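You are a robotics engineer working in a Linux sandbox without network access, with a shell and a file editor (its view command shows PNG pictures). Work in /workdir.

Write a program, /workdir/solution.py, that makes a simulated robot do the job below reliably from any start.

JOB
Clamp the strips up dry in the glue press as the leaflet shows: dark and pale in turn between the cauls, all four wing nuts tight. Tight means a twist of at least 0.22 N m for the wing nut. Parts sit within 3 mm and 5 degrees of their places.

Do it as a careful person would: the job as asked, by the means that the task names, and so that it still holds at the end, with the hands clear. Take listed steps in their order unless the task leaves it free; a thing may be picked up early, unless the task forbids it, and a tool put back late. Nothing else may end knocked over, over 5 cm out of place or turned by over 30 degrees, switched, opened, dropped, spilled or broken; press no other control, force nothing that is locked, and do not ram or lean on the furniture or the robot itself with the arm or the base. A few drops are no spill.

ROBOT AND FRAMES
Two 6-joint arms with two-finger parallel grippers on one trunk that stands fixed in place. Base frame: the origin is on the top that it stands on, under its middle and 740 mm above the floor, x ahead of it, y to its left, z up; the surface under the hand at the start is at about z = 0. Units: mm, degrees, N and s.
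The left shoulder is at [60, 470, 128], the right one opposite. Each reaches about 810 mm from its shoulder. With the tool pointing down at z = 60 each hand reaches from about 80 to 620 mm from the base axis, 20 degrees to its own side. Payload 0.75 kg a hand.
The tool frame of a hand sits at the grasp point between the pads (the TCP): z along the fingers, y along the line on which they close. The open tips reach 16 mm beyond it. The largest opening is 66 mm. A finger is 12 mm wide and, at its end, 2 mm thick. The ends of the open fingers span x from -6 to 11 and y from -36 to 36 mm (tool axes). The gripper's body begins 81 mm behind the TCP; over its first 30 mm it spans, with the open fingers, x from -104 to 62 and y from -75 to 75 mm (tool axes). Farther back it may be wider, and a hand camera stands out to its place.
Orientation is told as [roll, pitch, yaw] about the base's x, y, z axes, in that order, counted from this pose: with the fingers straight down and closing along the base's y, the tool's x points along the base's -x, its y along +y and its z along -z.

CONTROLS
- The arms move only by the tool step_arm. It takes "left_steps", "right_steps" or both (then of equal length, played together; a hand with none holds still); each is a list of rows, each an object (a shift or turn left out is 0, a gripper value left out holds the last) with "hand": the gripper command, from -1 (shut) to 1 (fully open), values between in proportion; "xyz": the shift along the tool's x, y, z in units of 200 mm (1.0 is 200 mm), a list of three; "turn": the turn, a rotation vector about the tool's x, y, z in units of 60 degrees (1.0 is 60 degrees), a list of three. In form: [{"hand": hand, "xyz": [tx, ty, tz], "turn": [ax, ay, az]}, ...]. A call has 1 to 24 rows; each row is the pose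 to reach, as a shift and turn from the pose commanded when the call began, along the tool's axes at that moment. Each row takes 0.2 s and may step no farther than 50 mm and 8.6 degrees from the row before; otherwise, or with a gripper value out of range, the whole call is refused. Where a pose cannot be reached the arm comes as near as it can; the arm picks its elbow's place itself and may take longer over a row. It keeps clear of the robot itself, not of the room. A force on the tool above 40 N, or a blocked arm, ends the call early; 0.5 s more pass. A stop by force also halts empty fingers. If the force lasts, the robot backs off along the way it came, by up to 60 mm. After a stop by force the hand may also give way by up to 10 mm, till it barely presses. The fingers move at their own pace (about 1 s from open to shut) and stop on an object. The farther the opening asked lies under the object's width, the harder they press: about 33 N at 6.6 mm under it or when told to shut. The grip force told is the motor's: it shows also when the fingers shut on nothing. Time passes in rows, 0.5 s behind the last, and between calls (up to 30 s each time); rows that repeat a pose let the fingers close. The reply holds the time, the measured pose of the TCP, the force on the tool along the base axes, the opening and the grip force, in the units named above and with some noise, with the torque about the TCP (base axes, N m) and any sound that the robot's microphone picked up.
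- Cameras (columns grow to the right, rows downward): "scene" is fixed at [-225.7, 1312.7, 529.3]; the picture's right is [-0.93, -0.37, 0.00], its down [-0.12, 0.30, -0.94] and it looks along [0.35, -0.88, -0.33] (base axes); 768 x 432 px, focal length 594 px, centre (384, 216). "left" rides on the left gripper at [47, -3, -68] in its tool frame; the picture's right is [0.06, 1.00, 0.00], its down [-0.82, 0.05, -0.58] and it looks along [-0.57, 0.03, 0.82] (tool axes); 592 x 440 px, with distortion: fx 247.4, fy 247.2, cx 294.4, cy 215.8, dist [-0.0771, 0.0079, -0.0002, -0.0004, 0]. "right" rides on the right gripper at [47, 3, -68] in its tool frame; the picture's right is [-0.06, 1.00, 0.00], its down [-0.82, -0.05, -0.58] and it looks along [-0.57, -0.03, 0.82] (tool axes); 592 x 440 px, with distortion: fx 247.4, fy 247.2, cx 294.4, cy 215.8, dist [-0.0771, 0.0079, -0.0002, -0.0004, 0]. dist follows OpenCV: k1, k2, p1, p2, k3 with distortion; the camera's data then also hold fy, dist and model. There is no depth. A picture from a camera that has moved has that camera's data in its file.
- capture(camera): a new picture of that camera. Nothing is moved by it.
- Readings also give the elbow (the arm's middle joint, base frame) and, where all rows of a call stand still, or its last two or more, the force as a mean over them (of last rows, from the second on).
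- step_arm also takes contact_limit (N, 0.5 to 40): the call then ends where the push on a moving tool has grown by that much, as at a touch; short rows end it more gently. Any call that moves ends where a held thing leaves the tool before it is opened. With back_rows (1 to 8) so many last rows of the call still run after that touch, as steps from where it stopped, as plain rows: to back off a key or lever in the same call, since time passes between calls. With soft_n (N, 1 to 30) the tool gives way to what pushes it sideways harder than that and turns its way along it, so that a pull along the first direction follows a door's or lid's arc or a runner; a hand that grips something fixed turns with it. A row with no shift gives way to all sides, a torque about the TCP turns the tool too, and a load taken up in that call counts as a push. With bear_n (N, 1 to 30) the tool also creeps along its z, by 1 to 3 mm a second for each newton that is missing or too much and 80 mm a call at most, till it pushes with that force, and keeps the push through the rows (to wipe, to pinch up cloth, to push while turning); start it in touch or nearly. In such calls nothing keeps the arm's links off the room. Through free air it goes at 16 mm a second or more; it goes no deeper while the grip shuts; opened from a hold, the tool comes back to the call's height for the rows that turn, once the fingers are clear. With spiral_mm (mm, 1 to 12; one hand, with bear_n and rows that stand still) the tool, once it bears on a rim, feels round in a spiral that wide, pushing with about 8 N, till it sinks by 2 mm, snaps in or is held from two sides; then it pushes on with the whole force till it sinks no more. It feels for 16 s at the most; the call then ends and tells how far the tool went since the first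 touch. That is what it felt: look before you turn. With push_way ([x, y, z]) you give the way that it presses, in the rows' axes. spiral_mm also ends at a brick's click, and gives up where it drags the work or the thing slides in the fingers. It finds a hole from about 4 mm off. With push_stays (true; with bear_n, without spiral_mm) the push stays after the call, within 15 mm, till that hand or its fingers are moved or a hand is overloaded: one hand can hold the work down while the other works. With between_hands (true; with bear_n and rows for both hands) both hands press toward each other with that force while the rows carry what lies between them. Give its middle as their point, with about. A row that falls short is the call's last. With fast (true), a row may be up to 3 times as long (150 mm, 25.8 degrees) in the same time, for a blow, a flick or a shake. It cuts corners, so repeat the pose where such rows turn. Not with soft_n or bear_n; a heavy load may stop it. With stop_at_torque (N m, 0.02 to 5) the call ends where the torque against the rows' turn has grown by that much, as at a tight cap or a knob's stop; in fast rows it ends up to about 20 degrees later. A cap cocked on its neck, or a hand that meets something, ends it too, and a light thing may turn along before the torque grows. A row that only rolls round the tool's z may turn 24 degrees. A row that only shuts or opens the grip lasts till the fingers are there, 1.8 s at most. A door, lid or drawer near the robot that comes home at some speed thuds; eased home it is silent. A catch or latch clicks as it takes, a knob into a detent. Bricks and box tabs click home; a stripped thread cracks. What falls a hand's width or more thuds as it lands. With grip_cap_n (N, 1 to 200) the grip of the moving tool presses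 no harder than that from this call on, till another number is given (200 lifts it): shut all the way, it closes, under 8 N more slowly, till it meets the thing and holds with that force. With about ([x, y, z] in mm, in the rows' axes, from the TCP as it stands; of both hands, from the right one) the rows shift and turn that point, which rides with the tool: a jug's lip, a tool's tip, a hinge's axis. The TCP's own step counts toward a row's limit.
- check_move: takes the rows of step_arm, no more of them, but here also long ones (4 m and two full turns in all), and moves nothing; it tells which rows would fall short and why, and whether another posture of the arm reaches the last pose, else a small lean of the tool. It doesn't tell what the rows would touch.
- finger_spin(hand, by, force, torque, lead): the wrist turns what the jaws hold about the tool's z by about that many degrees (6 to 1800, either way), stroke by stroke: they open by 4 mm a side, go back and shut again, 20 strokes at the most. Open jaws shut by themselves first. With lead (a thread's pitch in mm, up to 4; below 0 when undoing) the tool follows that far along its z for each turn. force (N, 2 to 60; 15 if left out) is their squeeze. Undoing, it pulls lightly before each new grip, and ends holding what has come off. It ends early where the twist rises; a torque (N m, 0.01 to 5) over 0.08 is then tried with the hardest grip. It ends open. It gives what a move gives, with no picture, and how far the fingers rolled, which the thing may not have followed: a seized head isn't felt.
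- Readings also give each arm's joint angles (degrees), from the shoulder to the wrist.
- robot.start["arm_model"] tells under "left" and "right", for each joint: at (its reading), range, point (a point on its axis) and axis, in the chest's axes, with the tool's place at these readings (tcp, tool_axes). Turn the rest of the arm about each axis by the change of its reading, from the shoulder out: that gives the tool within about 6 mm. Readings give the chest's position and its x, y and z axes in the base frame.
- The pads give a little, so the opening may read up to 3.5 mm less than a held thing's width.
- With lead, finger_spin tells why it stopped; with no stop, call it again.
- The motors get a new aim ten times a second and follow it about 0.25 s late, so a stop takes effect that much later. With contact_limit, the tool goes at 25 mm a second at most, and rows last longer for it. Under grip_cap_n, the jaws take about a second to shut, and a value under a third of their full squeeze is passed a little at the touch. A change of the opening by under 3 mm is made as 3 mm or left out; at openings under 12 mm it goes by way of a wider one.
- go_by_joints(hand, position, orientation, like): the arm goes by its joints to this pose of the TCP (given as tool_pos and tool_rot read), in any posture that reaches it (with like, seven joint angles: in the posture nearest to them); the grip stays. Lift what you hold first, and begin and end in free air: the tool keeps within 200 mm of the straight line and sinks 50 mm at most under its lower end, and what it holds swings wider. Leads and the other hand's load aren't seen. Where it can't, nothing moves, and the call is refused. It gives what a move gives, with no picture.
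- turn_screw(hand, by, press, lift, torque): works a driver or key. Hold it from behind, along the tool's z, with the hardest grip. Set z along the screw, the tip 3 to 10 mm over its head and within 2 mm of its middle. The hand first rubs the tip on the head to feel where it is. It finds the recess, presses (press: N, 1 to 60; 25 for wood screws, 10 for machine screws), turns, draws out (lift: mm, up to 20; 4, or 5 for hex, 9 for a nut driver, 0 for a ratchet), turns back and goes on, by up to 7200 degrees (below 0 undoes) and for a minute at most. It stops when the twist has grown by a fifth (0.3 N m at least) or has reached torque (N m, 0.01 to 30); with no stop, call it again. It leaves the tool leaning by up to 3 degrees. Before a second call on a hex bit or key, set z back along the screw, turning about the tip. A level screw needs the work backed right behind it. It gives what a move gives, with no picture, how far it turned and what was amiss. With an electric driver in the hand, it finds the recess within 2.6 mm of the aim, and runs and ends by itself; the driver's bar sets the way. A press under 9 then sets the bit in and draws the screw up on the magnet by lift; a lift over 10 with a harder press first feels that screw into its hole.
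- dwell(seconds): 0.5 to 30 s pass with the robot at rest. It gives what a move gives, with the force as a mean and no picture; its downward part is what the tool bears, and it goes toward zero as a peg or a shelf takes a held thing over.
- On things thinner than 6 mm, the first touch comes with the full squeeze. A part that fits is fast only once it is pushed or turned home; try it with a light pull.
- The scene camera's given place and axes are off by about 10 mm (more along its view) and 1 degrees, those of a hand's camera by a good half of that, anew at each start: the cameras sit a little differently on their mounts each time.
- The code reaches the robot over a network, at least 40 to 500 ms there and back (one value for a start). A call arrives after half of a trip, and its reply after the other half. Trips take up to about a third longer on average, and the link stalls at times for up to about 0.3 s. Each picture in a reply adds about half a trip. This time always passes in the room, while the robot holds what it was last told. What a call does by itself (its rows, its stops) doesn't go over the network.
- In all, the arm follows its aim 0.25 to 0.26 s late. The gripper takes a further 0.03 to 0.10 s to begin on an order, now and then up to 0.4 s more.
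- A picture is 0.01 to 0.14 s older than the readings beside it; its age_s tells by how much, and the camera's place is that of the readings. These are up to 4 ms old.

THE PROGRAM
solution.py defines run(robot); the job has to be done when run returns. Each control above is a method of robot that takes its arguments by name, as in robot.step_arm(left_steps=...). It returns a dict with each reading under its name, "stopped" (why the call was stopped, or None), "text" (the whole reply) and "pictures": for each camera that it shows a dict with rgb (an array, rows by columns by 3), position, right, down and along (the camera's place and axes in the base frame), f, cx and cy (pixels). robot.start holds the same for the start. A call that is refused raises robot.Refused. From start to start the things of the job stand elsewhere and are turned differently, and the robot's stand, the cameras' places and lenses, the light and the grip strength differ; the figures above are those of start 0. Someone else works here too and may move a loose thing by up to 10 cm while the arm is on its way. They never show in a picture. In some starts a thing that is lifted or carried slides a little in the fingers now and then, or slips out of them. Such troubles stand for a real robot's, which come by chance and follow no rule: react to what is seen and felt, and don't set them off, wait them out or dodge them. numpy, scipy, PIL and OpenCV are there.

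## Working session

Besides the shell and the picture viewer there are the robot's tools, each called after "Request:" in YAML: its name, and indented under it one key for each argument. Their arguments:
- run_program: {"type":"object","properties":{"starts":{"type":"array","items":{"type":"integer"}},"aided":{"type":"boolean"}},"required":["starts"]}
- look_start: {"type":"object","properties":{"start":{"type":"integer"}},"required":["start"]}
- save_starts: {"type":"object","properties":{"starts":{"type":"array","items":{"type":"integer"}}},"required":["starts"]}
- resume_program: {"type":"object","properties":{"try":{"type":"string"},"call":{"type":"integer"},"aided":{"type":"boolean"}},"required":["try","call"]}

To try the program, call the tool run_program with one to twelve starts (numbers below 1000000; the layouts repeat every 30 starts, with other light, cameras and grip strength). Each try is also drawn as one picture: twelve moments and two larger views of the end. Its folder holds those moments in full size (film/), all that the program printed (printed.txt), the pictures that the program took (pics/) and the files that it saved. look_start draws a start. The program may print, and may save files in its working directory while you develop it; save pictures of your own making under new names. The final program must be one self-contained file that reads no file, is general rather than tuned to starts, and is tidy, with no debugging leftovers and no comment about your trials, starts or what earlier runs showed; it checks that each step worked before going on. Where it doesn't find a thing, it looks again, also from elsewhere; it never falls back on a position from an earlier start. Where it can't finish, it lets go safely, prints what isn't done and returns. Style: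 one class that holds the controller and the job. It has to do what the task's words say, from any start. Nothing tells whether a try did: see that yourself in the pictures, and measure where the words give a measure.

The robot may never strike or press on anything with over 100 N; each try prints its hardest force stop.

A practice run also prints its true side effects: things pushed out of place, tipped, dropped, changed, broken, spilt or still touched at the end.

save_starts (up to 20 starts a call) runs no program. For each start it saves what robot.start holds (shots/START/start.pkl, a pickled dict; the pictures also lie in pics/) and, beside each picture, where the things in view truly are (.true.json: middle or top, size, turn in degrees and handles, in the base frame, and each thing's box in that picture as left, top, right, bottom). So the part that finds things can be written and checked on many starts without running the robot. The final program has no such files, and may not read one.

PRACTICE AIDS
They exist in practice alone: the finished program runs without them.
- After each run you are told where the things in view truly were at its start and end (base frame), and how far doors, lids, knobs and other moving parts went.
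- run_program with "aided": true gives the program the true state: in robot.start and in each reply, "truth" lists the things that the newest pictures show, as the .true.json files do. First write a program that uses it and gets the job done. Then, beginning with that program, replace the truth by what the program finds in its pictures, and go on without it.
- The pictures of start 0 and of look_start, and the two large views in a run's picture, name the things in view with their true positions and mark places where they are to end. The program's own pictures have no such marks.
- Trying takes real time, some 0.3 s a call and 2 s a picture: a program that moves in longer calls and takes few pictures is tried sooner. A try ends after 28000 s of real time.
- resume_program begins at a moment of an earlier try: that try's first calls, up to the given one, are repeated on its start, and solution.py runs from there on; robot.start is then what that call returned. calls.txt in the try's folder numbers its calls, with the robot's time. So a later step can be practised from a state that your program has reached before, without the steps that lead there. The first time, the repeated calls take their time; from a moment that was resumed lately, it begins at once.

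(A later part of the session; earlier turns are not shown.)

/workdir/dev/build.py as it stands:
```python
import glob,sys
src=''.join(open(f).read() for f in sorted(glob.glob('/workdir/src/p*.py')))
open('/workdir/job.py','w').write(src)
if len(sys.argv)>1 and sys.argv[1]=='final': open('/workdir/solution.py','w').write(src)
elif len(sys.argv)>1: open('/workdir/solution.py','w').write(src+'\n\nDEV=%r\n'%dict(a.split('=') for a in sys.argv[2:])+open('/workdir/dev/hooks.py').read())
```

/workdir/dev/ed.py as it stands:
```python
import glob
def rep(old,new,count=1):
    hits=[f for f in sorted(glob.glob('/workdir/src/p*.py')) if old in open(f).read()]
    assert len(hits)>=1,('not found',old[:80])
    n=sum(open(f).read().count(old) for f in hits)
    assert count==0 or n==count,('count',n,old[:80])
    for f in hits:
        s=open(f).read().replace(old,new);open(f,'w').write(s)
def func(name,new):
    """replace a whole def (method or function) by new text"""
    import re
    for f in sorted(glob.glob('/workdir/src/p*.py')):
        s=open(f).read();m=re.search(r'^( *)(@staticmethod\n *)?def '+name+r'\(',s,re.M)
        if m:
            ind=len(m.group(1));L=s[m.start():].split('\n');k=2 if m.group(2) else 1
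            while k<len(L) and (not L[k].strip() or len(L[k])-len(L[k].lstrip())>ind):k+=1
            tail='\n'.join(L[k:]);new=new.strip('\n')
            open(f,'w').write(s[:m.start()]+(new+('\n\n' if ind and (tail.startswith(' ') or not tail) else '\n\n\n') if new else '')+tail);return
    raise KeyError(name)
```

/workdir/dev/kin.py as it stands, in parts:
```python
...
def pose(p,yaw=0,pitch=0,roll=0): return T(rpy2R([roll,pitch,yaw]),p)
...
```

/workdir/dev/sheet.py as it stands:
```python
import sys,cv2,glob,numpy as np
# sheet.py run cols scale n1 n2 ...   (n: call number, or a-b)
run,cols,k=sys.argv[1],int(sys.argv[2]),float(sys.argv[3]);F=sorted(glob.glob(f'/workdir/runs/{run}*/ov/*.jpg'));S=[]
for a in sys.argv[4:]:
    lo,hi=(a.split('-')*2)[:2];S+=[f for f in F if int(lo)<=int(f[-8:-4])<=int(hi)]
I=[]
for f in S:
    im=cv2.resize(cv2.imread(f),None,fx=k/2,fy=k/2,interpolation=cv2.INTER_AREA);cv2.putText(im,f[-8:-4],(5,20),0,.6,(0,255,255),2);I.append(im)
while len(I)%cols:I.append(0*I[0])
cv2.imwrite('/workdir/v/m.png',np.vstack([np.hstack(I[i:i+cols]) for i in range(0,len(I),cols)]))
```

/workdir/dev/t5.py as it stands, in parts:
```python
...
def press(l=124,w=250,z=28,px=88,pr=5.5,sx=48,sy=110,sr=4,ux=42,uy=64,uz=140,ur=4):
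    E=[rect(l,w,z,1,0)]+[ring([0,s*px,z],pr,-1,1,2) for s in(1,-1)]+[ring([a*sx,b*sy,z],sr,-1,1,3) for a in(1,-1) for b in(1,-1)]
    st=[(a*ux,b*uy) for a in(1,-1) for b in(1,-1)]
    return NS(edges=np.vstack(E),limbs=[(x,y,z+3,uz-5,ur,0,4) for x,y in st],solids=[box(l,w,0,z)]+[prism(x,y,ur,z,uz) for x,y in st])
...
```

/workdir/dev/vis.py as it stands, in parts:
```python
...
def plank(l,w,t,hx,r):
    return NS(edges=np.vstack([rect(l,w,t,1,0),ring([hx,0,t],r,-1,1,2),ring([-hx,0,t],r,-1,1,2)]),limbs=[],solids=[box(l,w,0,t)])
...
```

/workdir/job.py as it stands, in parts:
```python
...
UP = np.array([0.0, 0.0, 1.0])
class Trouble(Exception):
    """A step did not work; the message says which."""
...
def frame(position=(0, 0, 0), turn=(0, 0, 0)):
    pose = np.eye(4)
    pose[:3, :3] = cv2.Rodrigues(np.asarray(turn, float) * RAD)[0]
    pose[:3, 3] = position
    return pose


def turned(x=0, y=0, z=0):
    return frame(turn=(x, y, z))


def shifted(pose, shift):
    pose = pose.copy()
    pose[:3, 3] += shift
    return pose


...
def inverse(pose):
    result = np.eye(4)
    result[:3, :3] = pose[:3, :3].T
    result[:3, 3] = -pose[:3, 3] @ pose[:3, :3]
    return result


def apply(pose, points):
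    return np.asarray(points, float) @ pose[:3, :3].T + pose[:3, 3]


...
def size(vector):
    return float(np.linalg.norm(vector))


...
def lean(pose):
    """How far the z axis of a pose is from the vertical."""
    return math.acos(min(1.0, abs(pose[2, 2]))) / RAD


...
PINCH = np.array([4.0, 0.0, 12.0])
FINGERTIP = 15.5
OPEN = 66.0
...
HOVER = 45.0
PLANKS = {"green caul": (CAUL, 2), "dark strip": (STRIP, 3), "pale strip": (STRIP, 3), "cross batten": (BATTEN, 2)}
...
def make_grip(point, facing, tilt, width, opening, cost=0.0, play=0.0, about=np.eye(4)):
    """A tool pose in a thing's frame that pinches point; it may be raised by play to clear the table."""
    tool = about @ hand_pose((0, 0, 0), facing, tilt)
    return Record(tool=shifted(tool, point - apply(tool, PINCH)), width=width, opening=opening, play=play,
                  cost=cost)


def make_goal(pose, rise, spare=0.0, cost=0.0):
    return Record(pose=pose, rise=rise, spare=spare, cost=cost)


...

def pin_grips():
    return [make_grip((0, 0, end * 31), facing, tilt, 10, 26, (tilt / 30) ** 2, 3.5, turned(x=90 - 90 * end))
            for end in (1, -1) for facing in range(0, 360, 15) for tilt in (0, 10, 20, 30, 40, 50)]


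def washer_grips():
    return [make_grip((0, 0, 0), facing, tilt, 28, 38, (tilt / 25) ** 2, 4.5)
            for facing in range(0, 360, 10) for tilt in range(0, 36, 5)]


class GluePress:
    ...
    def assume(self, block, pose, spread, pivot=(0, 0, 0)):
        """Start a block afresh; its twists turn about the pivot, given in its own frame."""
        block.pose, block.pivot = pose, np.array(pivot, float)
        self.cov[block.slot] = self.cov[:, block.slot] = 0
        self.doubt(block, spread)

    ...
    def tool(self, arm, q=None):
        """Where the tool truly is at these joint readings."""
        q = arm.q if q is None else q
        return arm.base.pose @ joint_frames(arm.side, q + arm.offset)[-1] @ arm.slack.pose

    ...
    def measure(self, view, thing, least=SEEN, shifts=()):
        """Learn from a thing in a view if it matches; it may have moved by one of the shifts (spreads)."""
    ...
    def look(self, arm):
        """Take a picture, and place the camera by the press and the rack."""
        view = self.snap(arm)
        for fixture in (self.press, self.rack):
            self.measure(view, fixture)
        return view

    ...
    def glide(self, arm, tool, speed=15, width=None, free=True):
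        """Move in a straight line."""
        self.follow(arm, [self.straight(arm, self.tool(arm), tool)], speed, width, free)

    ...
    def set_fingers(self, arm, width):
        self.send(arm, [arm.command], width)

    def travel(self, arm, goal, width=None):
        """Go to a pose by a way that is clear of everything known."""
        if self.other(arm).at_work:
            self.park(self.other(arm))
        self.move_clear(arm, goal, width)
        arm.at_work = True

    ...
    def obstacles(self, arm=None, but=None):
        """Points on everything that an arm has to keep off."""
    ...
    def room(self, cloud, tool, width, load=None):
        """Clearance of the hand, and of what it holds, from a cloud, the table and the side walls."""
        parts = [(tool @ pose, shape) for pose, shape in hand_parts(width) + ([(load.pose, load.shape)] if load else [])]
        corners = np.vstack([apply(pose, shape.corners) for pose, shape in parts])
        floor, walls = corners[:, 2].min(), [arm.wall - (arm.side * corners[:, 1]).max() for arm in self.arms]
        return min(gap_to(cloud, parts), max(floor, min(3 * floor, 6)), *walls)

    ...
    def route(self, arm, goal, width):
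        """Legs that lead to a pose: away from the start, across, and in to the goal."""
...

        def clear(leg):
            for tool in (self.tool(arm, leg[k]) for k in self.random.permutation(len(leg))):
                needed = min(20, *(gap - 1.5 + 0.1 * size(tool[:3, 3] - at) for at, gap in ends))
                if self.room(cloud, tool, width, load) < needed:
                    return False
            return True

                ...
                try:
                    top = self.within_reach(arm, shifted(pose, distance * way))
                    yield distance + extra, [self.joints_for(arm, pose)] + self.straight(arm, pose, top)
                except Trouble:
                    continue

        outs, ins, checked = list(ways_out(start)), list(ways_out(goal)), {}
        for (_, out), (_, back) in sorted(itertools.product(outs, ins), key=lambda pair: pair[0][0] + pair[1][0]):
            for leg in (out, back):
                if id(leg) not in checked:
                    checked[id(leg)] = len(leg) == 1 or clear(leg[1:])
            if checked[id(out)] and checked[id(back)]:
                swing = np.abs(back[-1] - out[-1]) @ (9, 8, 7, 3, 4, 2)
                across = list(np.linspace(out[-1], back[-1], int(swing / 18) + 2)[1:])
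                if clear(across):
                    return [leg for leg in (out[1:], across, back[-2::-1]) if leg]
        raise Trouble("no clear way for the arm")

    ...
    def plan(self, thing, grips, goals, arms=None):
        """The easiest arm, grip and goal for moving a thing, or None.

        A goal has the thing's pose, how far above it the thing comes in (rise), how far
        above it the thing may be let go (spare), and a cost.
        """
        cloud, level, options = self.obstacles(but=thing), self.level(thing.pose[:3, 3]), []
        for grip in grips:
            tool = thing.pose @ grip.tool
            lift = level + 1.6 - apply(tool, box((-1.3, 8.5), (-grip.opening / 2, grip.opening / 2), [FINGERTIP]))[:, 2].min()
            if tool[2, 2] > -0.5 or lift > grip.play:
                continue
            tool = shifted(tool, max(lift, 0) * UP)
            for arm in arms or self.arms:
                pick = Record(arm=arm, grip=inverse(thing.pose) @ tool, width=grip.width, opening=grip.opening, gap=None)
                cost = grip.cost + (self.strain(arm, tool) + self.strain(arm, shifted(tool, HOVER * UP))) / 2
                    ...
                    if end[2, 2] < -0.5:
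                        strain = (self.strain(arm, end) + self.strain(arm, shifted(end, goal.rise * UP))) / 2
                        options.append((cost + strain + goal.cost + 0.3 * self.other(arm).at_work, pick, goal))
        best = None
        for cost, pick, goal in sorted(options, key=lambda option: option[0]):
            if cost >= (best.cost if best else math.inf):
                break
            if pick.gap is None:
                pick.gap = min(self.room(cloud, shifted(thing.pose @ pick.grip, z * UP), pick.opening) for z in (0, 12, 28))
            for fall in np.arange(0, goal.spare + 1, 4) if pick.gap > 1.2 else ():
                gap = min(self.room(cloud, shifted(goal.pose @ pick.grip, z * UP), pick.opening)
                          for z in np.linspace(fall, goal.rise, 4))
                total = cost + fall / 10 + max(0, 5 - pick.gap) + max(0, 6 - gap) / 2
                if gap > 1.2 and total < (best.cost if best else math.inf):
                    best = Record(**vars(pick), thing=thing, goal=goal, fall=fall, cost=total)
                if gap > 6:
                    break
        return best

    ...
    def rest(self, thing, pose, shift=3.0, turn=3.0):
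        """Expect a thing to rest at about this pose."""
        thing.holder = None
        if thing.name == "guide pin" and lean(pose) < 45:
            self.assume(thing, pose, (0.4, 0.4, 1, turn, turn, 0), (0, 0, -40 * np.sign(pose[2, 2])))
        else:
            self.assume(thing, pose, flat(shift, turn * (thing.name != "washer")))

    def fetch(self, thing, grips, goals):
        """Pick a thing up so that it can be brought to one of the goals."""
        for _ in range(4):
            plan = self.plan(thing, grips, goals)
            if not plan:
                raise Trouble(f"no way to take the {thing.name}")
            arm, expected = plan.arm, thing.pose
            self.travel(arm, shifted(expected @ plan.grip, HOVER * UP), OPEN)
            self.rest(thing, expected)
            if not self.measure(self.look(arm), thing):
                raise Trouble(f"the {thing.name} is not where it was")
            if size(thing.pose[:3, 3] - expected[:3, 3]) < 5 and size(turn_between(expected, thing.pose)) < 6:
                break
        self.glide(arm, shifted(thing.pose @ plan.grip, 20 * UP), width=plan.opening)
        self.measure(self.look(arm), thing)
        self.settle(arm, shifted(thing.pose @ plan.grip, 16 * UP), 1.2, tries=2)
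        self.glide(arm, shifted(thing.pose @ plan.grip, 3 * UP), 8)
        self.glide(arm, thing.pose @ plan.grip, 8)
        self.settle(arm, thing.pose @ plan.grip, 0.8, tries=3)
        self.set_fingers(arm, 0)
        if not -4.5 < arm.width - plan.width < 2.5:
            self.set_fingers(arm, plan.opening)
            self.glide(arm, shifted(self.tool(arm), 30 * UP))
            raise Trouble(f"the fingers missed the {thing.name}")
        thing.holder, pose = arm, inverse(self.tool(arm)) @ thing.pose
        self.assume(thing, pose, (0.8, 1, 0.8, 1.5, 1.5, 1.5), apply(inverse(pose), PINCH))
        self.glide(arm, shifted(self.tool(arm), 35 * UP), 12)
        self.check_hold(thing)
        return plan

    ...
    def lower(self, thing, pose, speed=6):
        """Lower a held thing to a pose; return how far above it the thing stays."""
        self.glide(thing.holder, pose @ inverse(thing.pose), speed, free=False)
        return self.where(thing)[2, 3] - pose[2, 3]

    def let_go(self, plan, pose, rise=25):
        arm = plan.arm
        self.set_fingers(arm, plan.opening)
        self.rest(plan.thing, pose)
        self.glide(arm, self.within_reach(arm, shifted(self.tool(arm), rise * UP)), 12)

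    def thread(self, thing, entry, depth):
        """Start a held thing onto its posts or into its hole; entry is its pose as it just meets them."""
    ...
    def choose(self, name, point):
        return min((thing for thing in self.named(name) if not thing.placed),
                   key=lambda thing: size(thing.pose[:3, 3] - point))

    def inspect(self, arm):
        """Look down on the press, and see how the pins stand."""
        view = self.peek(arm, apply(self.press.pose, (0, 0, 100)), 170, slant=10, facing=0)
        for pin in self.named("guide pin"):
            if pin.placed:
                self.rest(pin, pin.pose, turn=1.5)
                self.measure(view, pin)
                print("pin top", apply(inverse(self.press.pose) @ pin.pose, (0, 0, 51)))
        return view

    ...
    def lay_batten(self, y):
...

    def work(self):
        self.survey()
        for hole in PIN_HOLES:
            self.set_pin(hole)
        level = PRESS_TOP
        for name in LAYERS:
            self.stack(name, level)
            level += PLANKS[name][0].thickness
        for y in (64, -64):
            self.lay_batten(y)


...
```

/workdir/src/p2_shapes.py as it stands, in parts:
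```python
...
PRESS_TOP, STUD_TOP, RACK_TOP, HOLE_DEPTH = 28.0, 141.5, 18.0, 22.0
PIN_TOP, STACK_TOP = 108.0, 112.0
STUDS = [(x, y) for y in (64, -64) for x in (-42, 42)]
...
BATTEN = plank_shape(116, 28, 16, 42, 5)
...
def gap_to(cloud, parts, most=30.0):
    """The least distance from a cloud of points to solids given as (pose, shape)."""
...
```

```bash
cd /workdir/dev; cat > e1.py <<'E'
from ed import *
rep("def clear(leg):","def clear(leg, widening):")
rep("gap - 1.5 + 0.1 * size(tool[:3, 3] - at) for at, gap in ends))","gap - 1.5 + widening * size(tool[:3, 3] - at) for at, gap in ends))")
rep("""                needed = min(20, *(gap - 1.5 + widening * size(tool[:3, 3] - at) for at, gap in ends))
""","""                needed = min(20, *(gap - 1.5 + widening * size(tool[:3, 3] - at) for at, gap in limits))
""")
rep("def clear(leg, widening):","def clear(leg, limits, widening):")
rep("""            for leg in (out, back):
                if id(leg) not in checked:
                    checked[id(leg)] = len(leg) == 1 or clear(leg[1:])
""","""            for leg, end in zip((out, back), ends):
                if id(leg) not in checked:
                    checked[id(leg)] = clear(leg[1:], [end], 0)
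""")
rep("if clear(across):","if clear(across, ends, 0.15):")
rep("PIN_TOP, STACK_TOP = 108.0, 112.0","PIN_TOP, STACK_TOP = 108.5, 112.0")
E
python3 e1.py; python3 build.py dev resume=/workdir/runs/009_start0/state_03_134.pkl last=5
```

```text
(no output)
```

Request:
resume_program:
  try: "009_start0"
  call: 134

```text
start 0: the program ran to its end; ended at 348 s after 51 calls; force stops 0; side effects: none; picture: runs/013_start0/film.png
truly, at the start (base frame, mm): green caul middle [263.0, 175.0, 6.0], turned 1.0 degrees; dark strip middle [328.0, 257.0, 5.0], turned 3.0 degrees; pale strip middle [304.0, -261.0, 5.0], turned 4.0 degrees; dark strip middle [298.0, 332.0, 5.0], turned 5.0 degrees; pale strip middle [288.0, -334.0, 5.0], turned 0.0 degrees; dark strip middle [359.0, 498.0, 5.0], turned -117.0 degrees; pale strip middle [293.0, -448.0, 5.0], turned -152.0 degrees; green caul middle [216.0, -178.0, 6.0], turned 4.0 degrees; cross batten middle [338.0, 69.0, 8.0], turned -83.0 degrees; cross batten middle [326.0, -71.0, 8.0], turned -87.0 degrees; guide pin middle [452.0, 140.0, 54.0], turned -89.0 degrees; guide pin middle [455.0, -140.0, 54.0], turned -89.0 degrees; wide washer middle [425.0, 93.0, 28.0], turned -89.0 degrees; wide washer middle [426.0, 31.0, 28.0], turned -89.0 degrees; wide washer middle [426.0, -31.0, 28.0], turned -89.0 degrees; wide washer middle [427.0, -93.0, 28.0], turned -89.0 degrees
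truly, at the end (base frame, mm): green caul middle [243.0, 0.0, 34.0], turned -90.0 degrees; dark strip middle [243.0, 1.0, 45.0], turned -90.0 degrees; pale strip middle [304.0, -261.0, 5.0], turned 4.0 degrees; dark strip middle [298.0, 332.0, 5.0], turned 5.0 degrees; pale strip middle [288.0, -334.0, 5.0], turned 0.0 degrees; dark strip middle [359.0, 498.0, 5.0], turned -117.0 degrees; pale strip middle [293.0, -448.0, 5.0], turned -152.0 degrees; green caul middle [216.0, -178.0, 6.0], turned 4.0 degrees; cross batten middle [338.0, 69.0, 8.0], turned -83.0 degrees; cross batten middle [326.0, -71.0, 8.0], turned -87.0 degrees; guide pin middle [243.0, 89.0, 57.0], turned -57.0 degrees; guide pin middle [243.0, -87.0, 57.0], turned -123.0 degrees; wide washer middle [425.0, 93.0, 28.0], turned -90.0 degrees; wide washer middle [425.0, 31.0, 28.0], turned -90.0 degrees; wide washer middle [426.0, -31.0, 28.0], turned -90.0 degrees; wide washer middle [426.0, -93.0, 28.0], turned -90.0 degrees
.6  0.9]
   [143] grip 43.0 force 33.3
   [145] see green caul held: ok 0.85*/0.85/0.85 n242 twist [ 0.14 -0.48 -0.24 -0.02 -0.13 -0.04]
   [148] see green caul held: ok 0.80*/0.80/0.80 n242 twist [-0.01 -0.03  0.11  0.1  -0.04 -0.05]
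   [152] settle 3 -> 0.94 (tol 1.5) [-1.3  0.1 -2.7] [ 0.8 -0.5  2.9] [ 1.2  1.6 -2.4] [-0.4  0.2 -1.3]
   [153] see green caul held: ok 0.80*/0.79/0.79 n242 twist [ 0.   -0.08  0.04  0.06  0.03 -0.  ]
   [154] settle 0 -> 0.67 (tol 0.7) [-0.5  0.2 -0.2]
   [156] see green caul held: ok 0.79*/0.79/0.79 n240 twist [ 0.01 -0.13  0.06 -0.01 -0.01  0.  ]
sunk [7.74 8.29] [ 1.21 -0.25 -8.02]
short 2.955802765052688
   [161] see guide pin: ok 0.69 n34 twist [ 0.25 -0.1  -0.1  -0.4  -0.19 -0.02]
pin top [  0.08  88.41 108.43]
   [161] see guide pin: ok 0.77 n37 twist [ 0.08 -0.06 -0.46  0.2   0.12  0.01]
pin top [  0.45 -88.33 108.12]
   [161] see green caul: ok 0.72 n202 twist [ 0.59  0.48 -0.89  0.16  0.94  0.1 ]
plank [-0.43  0.67 -0.89] 0.9999656885763799
== stage 5 stack ['dark strip', 40.0] call 161 wall 28 cpu 7
   [161] plan dark strip: left cost 0.7 gap 4.8 fall 4 open 55 | at [331. 261.  17.] lean 0 q6 43 str 356 -> at [241.  -2.  57.] lean 0 q6 -19 str 525 (0.2s)
   [163] see dark strip: ok 0.84 n220 twist [ 1.28 -0.17 -0.71  0.   -0.04 -0.03]
   [165] see dark strip: ok 0.80 n237 twist [ 0.09 -0.02  0.1   0.01 -0.07 -0.03]
   [166] settle 1 -> 1.14 (tol 1.2) [0.5 0.5 3.2] [ 1.1 -0.  -0.6]
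   [168] settle 0 -> 0.27 (tol 0.8) [ 0.1  0.2 -0.3]
   [169] grip 43.0 force 33.2
   [171] see dark strip held: ok 0.58*/0.59/0.58 n241 twist [-0.38  0.63 -0.49  0.1  -0.3   0.11]
   [174] see dark strip held: ok 0.78*/0.78/0.78 n243 twist [-0.09  0.02  0.35  0.27 -0.01 -0.05]
   [175] settle 0 -> 1.12 (tol 1.5) [-0.3 -0.2 -1.9]
   [176] see dark strip held: ok 0.78*/0.78/0.78 n239 twist [-0.04  0.09  0.15  0.08  0.02 -0.02]
   [178] settle 1 -> 0.24 (tol 0.7) [-0.5 -0.5 -0. ] [ 0.  -0.2  0.2]
   [180] see dark strip held: ok 0.65*/0.65/0.63 n233 twist [-0.02  0.07  0.09  0.06  0.02  0.  ]
sunk [12.18 12.74] [  0.34   0.41 -12.46]
short 0.27006346315153706
   [185] see guide pin: ok 0.67 n33 twist [-0.04  0.08 -0.02 -1.61  0.21 -0.  ]
pin top [  0.36  91.04 108.36]
   [185] see guide pin: ok 0.76 n32 twist [ 0.09  0.06 -0.73 -1.19 -0.27  0.01]
pin top [  0.09 -86.42 107.41]
   [185] see dark strip: ok 0.69 n209 twist [ 0.59  0.96 -0.32  0.42  1.62  0.15]
plank [-0.97  0.59 -0.33] 1.7326369030614948
end: call 185 pics 14 wall 52 cpu 11
```

```bash
cd /workdir; python3 dev/sheet.py 013 3 0.9 137 156 161 171 180 185
```

```text
(no output)
```

View /workdir/v/m.png

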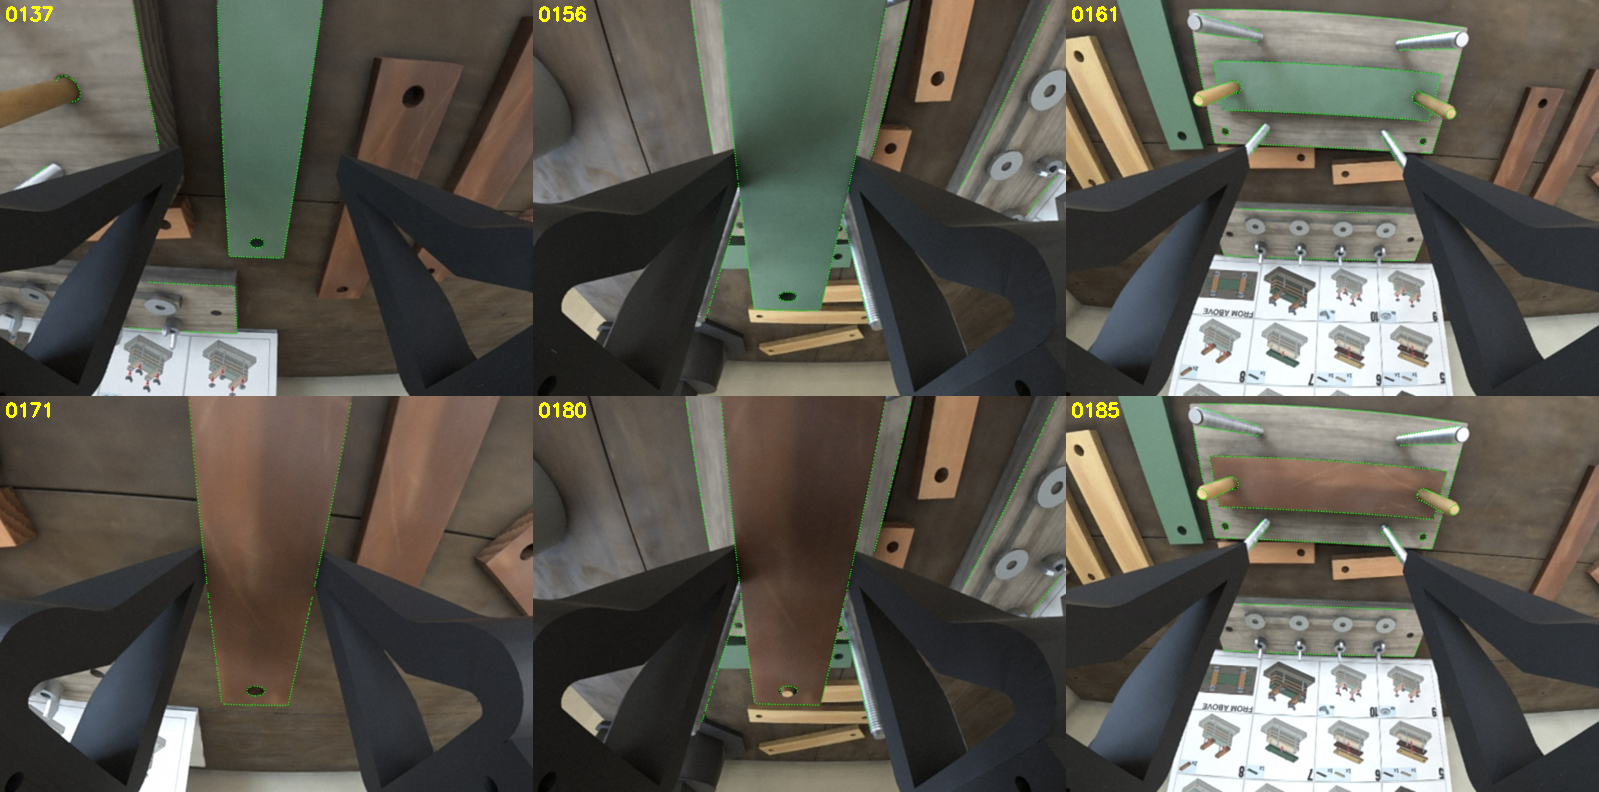

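```bash
cd /workdir/dev; cat > e1.py <<'E'
from ed import *
rep("""                self.rest(pin, pin.pose, turn=1.5)
""","""                self.assume(pin, shifted(pin.pose, (PIN_TOP - 51 - pin.pose[2, 3]) * UP), (0.4, 0.4, 0.15, 1.5, 1.5, 0), (0, 0, -40))
""")
E
python3 e1.py; python3 build.py dev resume=/workdir/runs/013_start0/state_05_185.pkl
```

```text
(no output)
```

Request:
resume_program:
  try: "013_start0"
  call: 185

```text
start 0: the program ran to its end; ended at 663 s after 172 calls; force stops 0; side effects: none; picture: runs/014_start0/film.png
truly, at the start (base frame, mm): green caul middle [263.0, 175.0, 6.0], turned 1.0 degrees; dark strip middle [328.0, 257.0, 5.0], turned 3.0 degrees; pale strip middle [304.0, -261.0, 5.0], turned 4.0 degrees; dark strip middle [298.0, 332.0, 5.0], turned 5.0 degrees; pale strip middle [288.0, -334.0, 5.0], turned 0.0 degrees; dark strip middle [359.0, 498.0, 5.0], turned -117.0 degrees; pale strip middle [293.0, -448.0, 5.0], turned -152.0 degrees; green caul middle [216.0, -178.0, 6.0], turned 4.0 degrees; cross batten middle [338.0, 69.0, 8.0], turned -83.0 degrees; cross batten middle [326.0, -71.0, 8.0], turned -87.0 degrees; guide pin middle [452.0, 140.0, 54.0], turned -89.0 degrees; guide pin middle [455.0, -140.0, 54.0], turned -89.0 degrees; wide washer middle [425.0, 93.0, 28.0], turned -89.0 degrees; wide washer middle [426.0, 31.0, 28.0], turned -89.0 degrees; wide washer middle [426.0, -31.0, 28.0], turned -89.0 degrees; wide washer middle [427.0, -93.0, 28.0], turned -89.0 degrees
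truly, at the end (base frame, mm): green caul middle [243.0, 0.0, 34.0], turned -90.0 degrees; dark strip middle [244.0, 1.0, 45.0], turned -90.0 degrees; pale strip middle [243.0, 0.0, 55.0], turned 90.0 degrees; dark strip middle [244.0, 1.0, 65.0], turned -90.0 degrees; pale strip middle [244.0, 0.0, 75.0], turned 90.0 degrees; dark strip middle [244.0, 1.0, 85.0], turned 90.0 degrees; pale strip middle [242.0, 0.0, 95.0], turned -90.0 degrees; green caul middle [242.0, -1.0, 106.0], turned 90.0 degrees; cross batten middle [338.0, 69.0, 8.0], turned -83.0 degrees; cross batten middle [326.0, -71.0, 8.0], turned -87.0 degrees; guide pin middle [243.0, 88.0, 57.0], turned -57.0 degrees; guide pin middle [243.0, -88.0, 57.0], turned -124.0 degrees; wide washer middle [425.0, 93.0, 28.0], turned -90.0 degrees; wide washer middle [425.0, 31.0, 28.0], turned -90.0 degrees; wide washer middle [426.0, -31.0, 28.0], turned -90.0 degrees; wide washer middle [426.0, -93.0, 28.0], turned -90.0 degrees
87 n198 twist [ 1.27 -0.09 -0.48  0.05 -0.07  0.06]
   [330] see green caul: ok 0.85 n210 twist [ 0.37  0.02 -0.27  0.03 -0.05 -0.02]
   [331] settle 1 -> 0.28 (tol 1.2) [ 0.1 -0.2  3.5] [-0.2  0.1  0.3]
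   [333] settle 0 -> 0.32 (tol 0.8) [0.1 0.  0.6]
   [334] grip 43.0 force 32.9
   [336] see green caul held: ok 0.76*/0.77/0.77 n206 twist [-0.07 -0.21  0.08  0.89 -0.08 -0.05]
   [339] see green caul held: ok 0.80*/0.80/0.79 n207 twist [-0.08 -0.   -0.04 -0.04 -0.32  0.01]
   [342] settle 2 -> 1.48 (tol 1.5) [-1.1  1.2 -0.6] [-0.1 -1.3 -1.1] [-0.2 -1.1 -0.8]
   [343] see green caul held: ok 0.79*/0.79/0.79 n206 twist [-0.02  0.15  0.   -0.05 -0.14  0.03]
   [349] settle 5 -> 0.91 (tol 0.7) [-0.1  1.6  1.9] [-0.1 -0.7 -2.3] [0.1 0.7 0.4] [0.7 0.2 0.6] [1.  0.4 0.7] [0.7 0.5 0.2]
   [351] see green caul held: ok 0.79*/0.79/0.79 n206 twist [-0.06  0.1  -0.02 -0.02 -0.03 -0.  ]
sunk [6.38 6.3 ] [ 0.58  0.91 -6.34]
short 1.42722609277439
   [356] see guide pin: NO 0.00 n0 twist [0. 0. 0. 0. 0. 0.]
pin top [  0.21  88.84 108.4 ]
   [356] see guide pin: NO 0.00 n0 twist [0. 0. 0. 0. 0. 0.]
pin top [  0.19 -87.85 108.41]
   [356] see green caul: ok 0.81 n314 twist [-0.86 -0.52  0.41  0.07 -0.11  0.14]
plank [-0.51  0.85  0.4 ] 0.1047277898692216
== stage 12 lay_batten [64] call 356 wall 158 cpu 29
   [356] plan cross batten: left cost 8.1 gap 1.3 fall 8 open 39 | at [341.  46.  17.] lean 20 q6 -21 str 579 -> at [267.  66. 129.] lean 20 q6 57 str 527 (3.9s)
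Traceback (most recent call last):
  File "solution.py", line 1378, in run
    else: job.work()
          ~~~~~~~~^^
  File "solution.py", line 1277, in work
    self.lay_batten(y)
    ~~~~~~~~~~~~~~~^^^
  File "solution.py", line 1360, in f
    try: r = getattr(GluePress, name)(s, *a, **k)
             ~~~~~~~~~~~~~~~~~~~~~~~~^^^^^^^^^^^^
  File "solution.py", line 1258, in lay_batten
    plan = self.fetch(batten, plank_grips(BATTEN), goals)
  File "solution.py", line 1140, in fetch
    self.travel(arm, shifted(expected @ plan.grip, HOVER * UP), OPEN)
    ~~~~~~~~~~~^^^^^^^^^^^^^^^^^^^^^^^^^^^^^^^^^^^^^^^^^^^^^^^^^^^^^^
  File "solution.py", line 839, in travel
    self.move_clear(arm, goal, width)
    ~~~~~~~~~~~~~~~^^^^^^^^^^^^^^^^^^
  File "solution.py", line 843, in move_clear
    legs = self.route(arm, goal, max(arm.width, width or 0))
  File "solution.py", line 911, in route
    raise Trouble("no clear way for the arm")
<run_path>.Trouble: no clear way for the arm

end: call 357 pics 42 wall 169 cpu 38
```

```bash
cd /workdir; grep -v "see .*: ok" runs/014_start0/printed.txt | cut -c1-200
```

```text
== stage 6 stack ['pale strip', 50.0] call 185 wall 0 cpu 1
   [185] plan pale strip: right cost 0.9 gap 4.8 fall 0 open 55 | at [ 307. -259.   17.] lean 0 q6 38 str 339 -> at [241.   6.  67.] lean 0 q6 -19 str 531 (0.2s)
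   [191] settle 1 -> 0.45 (tol 1.2) [0.1 1.2 3.1] [0.3 0.3 0.2]
   [193] settle 0 -> 0.27 (tol 0.8) [-0.2  0.1  0.1]
   [194] grip 42.9 force 32.7
   [200] settle 0 -> 1.39 (tol 1.5) [0.2 1.3 0.7]
   [207] settle 5 -> 0.70 (tol 0.7) [-0.4  1.1  1.2] [-0.1  0.5 -2.1] [-0.6 -1.2 -1.5] [ 0.7 -0.3  0.7] [ 0.9 -0.3 -0.1] [ 0.5 -0.   0.1]
sunk [12.02 12.36] [  0.98  -0.48 -12.19]
short 0.9846457485418654
pin top [  0.4   90.16 108.48]
pin top [  0.1  -86.38 108.54]
plank [0.43 0.03 0.05] 0.3514909207269038
== stage 7 stack ['dark strip', 60.0] call 214 wall 27 cpu 6
   [214] plan dark strip: left cost 1.0 gap 4.8 fall 0 open 55 | at [301. 335.  17.] lean 0 q6 36 str 292 -> at [241.  -2.  77.] lean 0 q6 -19 str 530 (0.2s)
   [220] settle 1 -> 1.18 (tol 1.2) [ 0.4 -1.4  3.5] [ 1.  -0.6  0.3]
   [222] settle 0 -> 0.56 (tol 0.8) [ 0.4 -0.2 -0.5]
   [223] grip 43.0 force 32.7
   [229] settle 0 -> 1.36 (tol 1.5) [ 0.1  0.3 -2.4]
   [236] settle 5 -> 0.37 (tol 0.7) [ 0.2  0.6 -0.4] [ 0.2 -0.1 -1.4] [ 0.6 -0.8  0.1] [-0.3  1.5  0.6] [-0.1  0.6  0.9] [ 0.2 -0.2  0. ]
sunk [ 9.63 10.91] [  1.88   0.41 -10.27]
short 0.437046200066348
pin top [  0.59  89.95 108.46]
pin top [  0.61 -86.42 108.51]
plank [-0.8   0.83 -0.11] 0.40092155958237496
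== stage 8 stack ['pale strip', 70.0] call 243 wall 54 cpu 10
   [243] plan pale strip: right cost 1.1 gap 4.8 fall 4.0 open 55 | at [ 290. -332.   17.] lean 0 q6 33 str 285 -> at [241.   6.  87.] lean 0 q6 -19 str 536 (0.2s)
   [249] settle 1 -> 0.41 (tol 1.2) [0.5 1.3 3.7] [-0.4  0.2 -0. ]
   [252] settle 1 -> 0.37 (tol 0.8) [ 0.8 -0.3  0. ] [ 0.3 -0.1 -0.4]
   [253] grip 42.9 force 32.5
   [259] settle 0 -> 0.43 (tol 1.5) [-0.1 -0.   0.5]
   [266] settle 5 -> 1.33 (tol 0.7) [ 0.9 -0.9 -1.4] [ 0.4 -0.5 -1.3] [ 0.3 -0.3 -1. ] [ 0.2 -0.7 -0.6] [-0.9  0.5  1.7] [-0.4  0.9  0.5]
sunk [11.39 12.2 ] [  1.65   0.51 -11.79]
short 0.7826556699643987
pin top [  0.79  89.94 108.46]
pin top [  0.78 -86.6  108.52]
plank [ 0.63 -0.93 -0.11] 0.6738548304660512
== stage 9 stack ['dark strip', 80.0] call 273 wall 81 cpu 15
   [273] plan dark strip: left cost 1.1 gap 4.8 fall 4.0 open 55 | at [360. 505.  17.] lean 0 q6 59 str 315 -> at [241.  -2.  97.] lean 0 q6 -19 str 536 (0.2s)
   [279] settle 1 -> 0.40 (tol 1.2) [1.4 1.  4. ] [ 0.   0.2 -0.7]
   [281] settle 0 -> 0.34 (tol 0.8) [-0.1  0.2 -0.5]
   [282] grip 43.0 force 32.6
   [288] settle 0 -> 1.26 (tol 1.5) [-0.6 -0.7 -1.3]
   [293] settle 3 -> 0.47 (tol 0.7) [-1.   0.5 -1.7] [-0.5  0.5 -0.5] [ 0.5 -2.   3.7] [-0.1  0.3  0.6]
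sunk [12.48 11.52] [ -0.46  -0.55 -12.  ]
short 0.21667120386906902
pin top [  0.63  90.6  108.41]
pin top [  0.62 -85.95 108.48]
plank [-1.56  0.49  0.17] 0.5546247994802583
== stage 10 stack ['pale strip', 90.0] call 300 wall 106 cpu 19
   [300] plan pale strip: right cost 1.2 gap 4.8 fall 4.0 open 55 | at [ 295. -444.   17.] lean 0 q6 -19 str 255 -> at [241.   6. 107.] lean 0 q6 -19 str 542 (0.2s)
   [306] settle 1 -> 0.64 (tol 1.2) [-0.7  0.7  3.3] [ 0.4  0.5 -0.1]
   [308] settle 0 -> 0.52 (tol 0.8) [ 0.4  0.1 -0.7]
   [309] grip 42.9 force 33.2
   [315] settle 0 -> 1.04 (tol 1.5) [-0.3  0.8  0.8]
   [319] settle 2 -> 0.62 (tol 0.7) [-0.5  0.2  0.5] [-0.4  0.8  0.6] [-0.3  0.3  0.7]
sunk [12.85 12.5 ] [  0.09   0.72 -12.68]
short -0.9733905943529777
pin top [  0.2   88.85 108.45]
pin top [  0.17 -87.81 108.51]
plank [0.11 0.67 0.29] 0.5314965914869022
== stage 11 stack ['green caul', 100.0] call 326 wall 129 cpu 23
   [326] plan green caul: right cost 1.8 gap 4.8 fall 0.0 open 55 | at [ 215. -176.   19.] lean 15 q6 83 str 322 -> at [241.   3. 119.] lean 15 q6 -24 str 497 (0.3s)
   [331] settle 1 -> 0.28 (tol 1.2) [ 0.1 -0.2  3.5] [-0.2  0.1  0.3]
   [333] settle 0 -> 0.32 (tol 0.8) [0.1 0.  0.6]
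   [334] grip 43.0 force 32.9
   [342] settle 2 -> 1.48 (tol 1.5) [-1.1  1.2 -0.6] [-0.1 -1.3 -1.1] [-0.2 -1.1 -0.8]
   [349] settle 5 -> 0.91 (tol 0.7) [-0.1  1.6  1.9] [-0.1 -0.7 -2.3] [0.1 0.7 0.4] [0.7 0.2 0.6] [1.  0.4 0.7] [0.7 0.5 0.2]
sunk [6.38 6.3 ] [ 0.58  0.91 -6.34]
short 1.42722609277439
   [356] see guide pin: NO 0.00 n0 twist [0. 0. 0. 0. 0. 0.]
pin top [  0.21  88.84 108.4 ]
   [356] see guide pin: NO 0.00 n0 twist [0. 0. 0. 0. 0. 0.]
pin top [  0.19 -87.85 108.41]
plank [-0.51  0.85  0.4 ] 0.1047277898692216
== stage 12 lay_batten [64] call 356 wall 158 cpu 29
   [356] plan cross batten: left cost 8.1 gap 1.3 fall 8 open 39 | at [341.  46.  17.] lean 20 q6 -21 str 579 -> at [267.  66. 129.] lean 20 q6 57 str 527 (3.9s)
Traceback (most recent call last):
  File "solution.py", line 1378, in run
    else: job.work()
          ~~~~~~~~^^
  File "solution.py", line 1277, in work
    self.lay_batten(y)
    ~~~~~~~~~~~~~~~^^^
  File "solution.py", line 1360, in f
    try: r = getattr(GluePress, name)(s, *a, **k)
             ~~~~~~~~~~~~~~~~~~~~~~~~^^^^^^^^^^^^
  File "solution.py", line 1258, in lay_batten
    plan = self.fetch(batten, plank_grips(BATTEN), goals)
  File "solution.py", line 1140, in fetch
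    self.travel(arm, shifted(expected @ plan.grip, HOVER * UP), OPEN)
    ~~~~~~~~~~~^^^^^^^^^^^^^^^^^^^^^^^^^^^^^^^^^^^^^^^^^^^^^^^^^^^^^^
  File "solution.py", line 839, in travel
    self.move_clear(arm, goal, width)
    ~~~~~~~~~~~~~~~^^^^^^^^^^^^^^^^^^
  File "solution.py", line 843, in move_clear
    legs = self.route(arm, goal, max(arm.width, width or 0))
  File "solution.py", line 911, in route
    raise Trouble("no clear way for the arm")
<run_path>.Trouble: no clear way for the arm

end: call 357 pics 42 wall 169 cpu 38
```

```bash
cd /workdir/dev; cat > e1.py <<'E'
from ed import *
rep("""            self.travel(arm, shifted(expected @ plan.grip, HOVER * UP), OPEN)
""","""            self.travel(arm, shifted(expected @ plan.grip, HOVER * UP), plan.opening)
""")
rep("for z in (0, 12, 28))","for z in (0, 12, 28, HOVER))")
rep("""        legs = self.route(arm, goal, max(arm.width, width or 0))
""","""        if width is not None and width < arm.width - 3:
            self.set_fingers(arm, width)
        legs = self.route(arm, goal, max(arm.width, width or 0))
""")
rep("""    def work(self):""","""    def set_washer(self, stud):
        seat = frame((*stud, STACK_TOP + BATTEN.thickness + 1.5))
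        washer = self.choose("washer", apply(self.press.pose, seat[:3, 3]))
        goals = [make_goal(self.press.pose @ seat @ turned(z=spin), 35) for spin in range(0, 360, 15)]
        plan = self.fetch(washer, washer_grips(), goals)
        seat = inverse(self.press.pose) @ plan.goal.pose
        self.thread(washer, lambda: shifted(self.press.pose @ seat, (STUD_TOP - STACK_TOP - BATTEN.thickness) * UP), 7)
        print("short", self.lower(washer, shifted(self.press.pose @ seat, 2 * UP)))
        self.let_go(plan, self.press.pose @ seat)
        washer.placed = True
        self.assume(washer, washer.pose, (0.5, 0.5, 2, 1, 1, 0))
        self.measure(self.look(plan.arm), washer)
        print("washer", (inverse(self.press.pose @ seat) @ washer.pose)[:3, 3], lean(washer.pose))

    def work(self):""")
rep("""            self.lay_batten(y)
""","""            self.lay_batten(y)
        for stud in STUDS:
            self.set_washer(stud)
""")
rep("""    return [make_grip((0, 0, 0), facing, tilt, 28, 38, (tilt / 25) ** 2, 4.5)
            for facing in range(0, 360, 10) for tilt""","""    return [make_grip((0, 0, 0), facing, tilt, 28, 38, (tilt / 25) ** 2, 4.5)
            for facing in range(0, 360, 15) for tilt""")
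E
python3 e1.py; python3 build.py dev resume=/workdir/runs/014_start0/state_11_356.pkl last=13
```

```text
(no output)
```

Request:
resume_program:
  try: "014_start0"
  call: 356

```text
start 0: the program ran to its end; ended at 712 s after 26 calls; force stops 0; side effects: none; picture: runs/015_start0/film.png
truly, at the start (base frame, mm): green caul middle [263.0, 175.0, 6.0], turned 1.0 degrees; dark strip middle [328.0, 257.0, 5.0], turned 3.0 degrees; pale strip middle [304.0, -261.0, 5.0], turned 4.0 degrees; dark strip middle [298.0, 332.0, 5.0], turned 5.0 degrees; pale strip middle [288.0, -334.0, 5.0], turned 0.0 degrees; dark strip middle [359.0, 498.0, 5.0], turned -117.0 degrees; pale strip middle [293.0, -448.0, 5.0], turned -152.0 degrees; green caul middle [216.0, -178.0, 6.0], turned 4.0 degrees; cross batten middle [338.0, 69.0, 8.0], turned -83.0 degrees; cross batten middle [326.0, -71.0, 8.0], turned -87.0 degrees; guide pin middle [452.0, 140.0, 54.0], turned -89.0 degrees; guide pin middle [455.0, -140.0, 54.0], turned -89.0 degrees; wide washer middle [425.0, 93.0, 28.0], turned -89.0 degrees; wide washer middle [426.0, 31.0, 28.0], turned -89.0 degrees; wide washer middle [426.0, -31.0, 28.0], turned -89.0 degrees; wide washer middle [427.0, -93.0, 28.0], turned -89.0 degrees
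truly, at the end (base frame, mm): green caul middle [243.0, 0.0, 34.0], turned -90.0 degrees; dark strip middle [244.0, 1.0, 45.0], turned -90.0 degrees; pale strip middle [243.0, 0.0, 55.0], turned 90.0 degrees; dark strip middle [244.0, 0.0, 65.0], turned -90.0 degrees; pale strip middle [244.0, 0.0, 75.0], turned 90.0 degrees; dark strip middle [244.0, 0.0, 85.0], turned 90.0 degrees; pale strip middle [243.0, -1.0, 95.0], turned -90.0 degrees; green caul middle [243.0, 1.0, 106.0], turned 90.0 degrees; cross batten middle [243.0, 64.0, 120.0], turned 0.0 degrees; cross batten middle [326.0, -71.0, 8.0], turned -87.0 degrees; guide pin middle [243.0, 88.0, 57.0], turned -57.0 degrees; wide washer middle [425.0, 93.0, 28.0], turned -90.0 degrees; wide washer middle [425.0, 31.0, 28.0], turned -90.0 degrees; wide washer middle [426.0, -31.0, 28.0], turned -90.0 degrees; wide washer middle [426.0, -93.0, 28.0], turned -90.0 degrees; wing nut middle [475.0, 93.0, 30.0], turned 0.0 degrees
== stage 12 lay_batten [64] call 356 wall 0 cpu 1
   [356] plan cross batten: left cost 8.1 gap 1.3 fall 8 open 39 | at [341.  46.  17.] lean 20 q6 -21 str 579 -> at [267.  66. 129.] lean 20 q6 57 str 527 (6.1s)
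   [360] see cross batten: ok 0.85 n233 twist [-0.39 -0.17 -0.04 -0.   -0.01  0.13]
   [362] see cross batten: ok 0.85 n236 twist [-0.06 -0.03  0.08 -0.01  0.   -0.  ]
   [364] settle 2 -> 1.49 (tol 1.2) [ 0.4 -0.4  3.3] [ 0.2 -1.1 -1.4] [-1.2  0.6 -1.4]
   [366] settle 0 -> 0.50 (tol 0.8) [ 0.4  0.  -0.4]
   [367] grip 26.8 force 32.8
   [369] see cross batten held: ok 0.85*/0.85/0.85 n231 twist [-0.05  0.18 -0.67 -0.05 -0.36  0.14]
   [372] see cross batten held: ok 0.85*/0.85/0.85 n231 twist [-0.02  0.02 -0.08 -0.15  0.13  0.  ]
   [373] settle 0 -> 0.84 (tol 1.5) [ 0.5  0.3 -1.2]
   [374] see cross batten held: ok 0.85*/0.85/0.85 n230 twist [ 0.02  0.02  0.01 -0.01 -0.06 -0.  ]
   [375] settle 0 -> 0.70 (tol 0.7) [ 0.7  0.1 -0. ]
   [377] see cross batten held: ok 0.84*/0.85/0.85 n230 twist [-0.01  0.02  0.02 -0.04 -0.05 -0.  ]
sunk [8.61 8.56] [-0.48 -0.35 -8.63]
short 0.5852731742305508
   [382] see cross batten: ok 0.83 n203 twist [ 0.15  0.17 -0.42  0.93 -0.17  0.1 ]
batten [-0.14 -0.16 -0.42] 0.92676421944196
== stage 13 lay_batten [-64] call 382 wall 33 cpu 13
   [382] plan cross batten: none (6.2s)
Traceback (most recent call last):
  File "solution.py", line 1396, in run
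    else: job.work()
          ~~~~~~~~^^
  File "solution.py", line 1293, in work
    self.lay_batten(y)
    ~~~~~~~~~~~~~~~^^^
  File "solution.py", line 1378, in f
    try: r = getattr(GluePress, name)(s, *a, **k)
             ~~~~~~~~~~~~~~~~~~~~~~~~^^^^^^^^^^^^
  File "solution.py", line 1260, in lay_batten
    plan = self.fetch(batten, plank_grips(BATTEN), goals)
  File "solution.py", line 1140, in fetch
    raise Trouble(f"no way to take the {thing.name}")
<run_path>.Trouble: no way to take the cross batten

end: call 382 pics 7 wall 40 cpu 19
```

```bash
cd /workdir/dev; cat > e1.py <<'E'
from ed import *
rep("""def pin_grips():""",'''def touch_grips(shape):
    """Both fingertips on a plank's upper face, to slide it."""
    return [make_grip((0, 0, shape.thickness / 2 + FINGERTIP - PINCH[2]), facing, tilt, 0, 40, (tilt / 25) ** 2)
            for facing in (90, 270) for tilt in range(-30, 41, 10)]


def pin_grips():''')
rep("""    def fetch(self, thing, grips, goals):""",'''    def free_around(self, cloud, shape, pose):
        """Clearance of a thing on the table from a cloud and the side walls."""
        corners = apply(pose, shape.corners)
        return min(gap_to(cloud, [(pose, shape)], 45), *(arm.wall - (arm.side * corners[:, 1]).max() for arm in self.arms))

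    def make_room(self, plank, grips, goals):
        """Slide a plank, with the fingertips on its top, to where it can be taken."""
        cloud, start, shifts = self.obstacles(but=plank), plank.pose, []
        least = min(self.free_around(cloud, plank.shape, start), 8) - 1
        for angle in range(0, 360, 30):
            for distance in range(15, 91, 15):
                shift = distance * turned(z=angle)[:3, 0]
                gap = self.free_around(cloud, plank.shape, shifted(start, shift))
                if gap < least:
                    break
                shifts.append((distance / 5 - gap, shift))
        for _, shift in sorted(shifts, key=lambda option: option[0])[:10]:
            plank.pose = shifted(start, shift)
            then = self.plan(plank, grips, goals)
            plank.pose = start
            plan = then and then.gap > 3 and self.plan(plank, touch_grips(plank.shape),
                                                       [make_goal(shifted(start, shift), 30)])
            if plan:
                self.travel(plan.arm, shifted(start @ plan.grip, 25 * UP), plan.opening)
                self.rest(plank, start)
                if not self.measure(self.look(plan.arm), plank):
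                    raise Trouble(f"the {plank.name} is not where it was")
                tool = shifted(plank.pose @ plan.grip, -6 * UP)
                self.glide(plan.arm, tool, 8, free=False)
                self.glide(plan.arm, shifted(tool, 1.1 * shift), 6, free=False)
                print("pressed", self.tool(plan.arm)[:3, 3] - shifted(tool, 1.1 * shift)[:3, 3], plan.arm.reply["text"])
                self.glide(plan.arm, shifted(self.tool(plan.arm), 30 * UP))
                self.rest(plank, shifted(plank.pose, 0.7 * shift), 0.4 * size(shift), 6)
                self.measure(self.look(plan.arm), plank)
                print("slid", plank.pose[:3, 3] - start[:3, 3], shift)
                return
        raise Trouble(f"no way to take the {plank.name}")

    def fetch(self, thing, grips, goals):''')
rep("""            if not plan:
                raise Trouble(f"no way to take the {thing.name}")
""","""            if thing.name in PLANKS and not (plan and plan.gap > 2.5):
                self.make_room(thing, grips, goals)
                continue
            if not plan:
                raise Trouble(f"no way to take the {thing.name}")
""")
rep("""                pick.gap = min(self.room(cloud, shifted(thing.pose @ pick.grip, z * UP), pick.opening) for z in (0, 12, 28, HOVER))
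""","""                pick.gap = room_above(thing.pose @ pick.grip, pick.opening, (0, 12, 28, HOVER))
""")
rep("""                gap = min(self.room(cloud, shifted(goal.pose @ pick.grip, z * UP), pick.opening)
                          for z in np.linspace(fall, goal.rise, 4))
""","""                gap = room_above(goal.pose @ pick.grip, pick.opening, np.linspace(fall, goal.rise, 4))
""")
rep("""        cloud, level, options = self.obstacles(but=thing), self.level(thing.pose[:3, 3]), []
""","""        def room_above(tool, opening, heights):
            near, gap = cloud[np.abs(cloud[:, 1] - tool[1, 3]) < 230], math.inf
            for height in heights:
                gap = gap if gap < 1.2 else min(gap, self.room(near, shifted(tool, height * UP), opening))
            return gap

        cloud, level, options = self.obstacles(but=thing), self.level(thing.pose[:3, 3]), []
""")
E
python3 e1.py; python3 build.py dev resume=/workdir/runs/015_start0/state_12_382.pkl last=14
```

```text
(no output)
```

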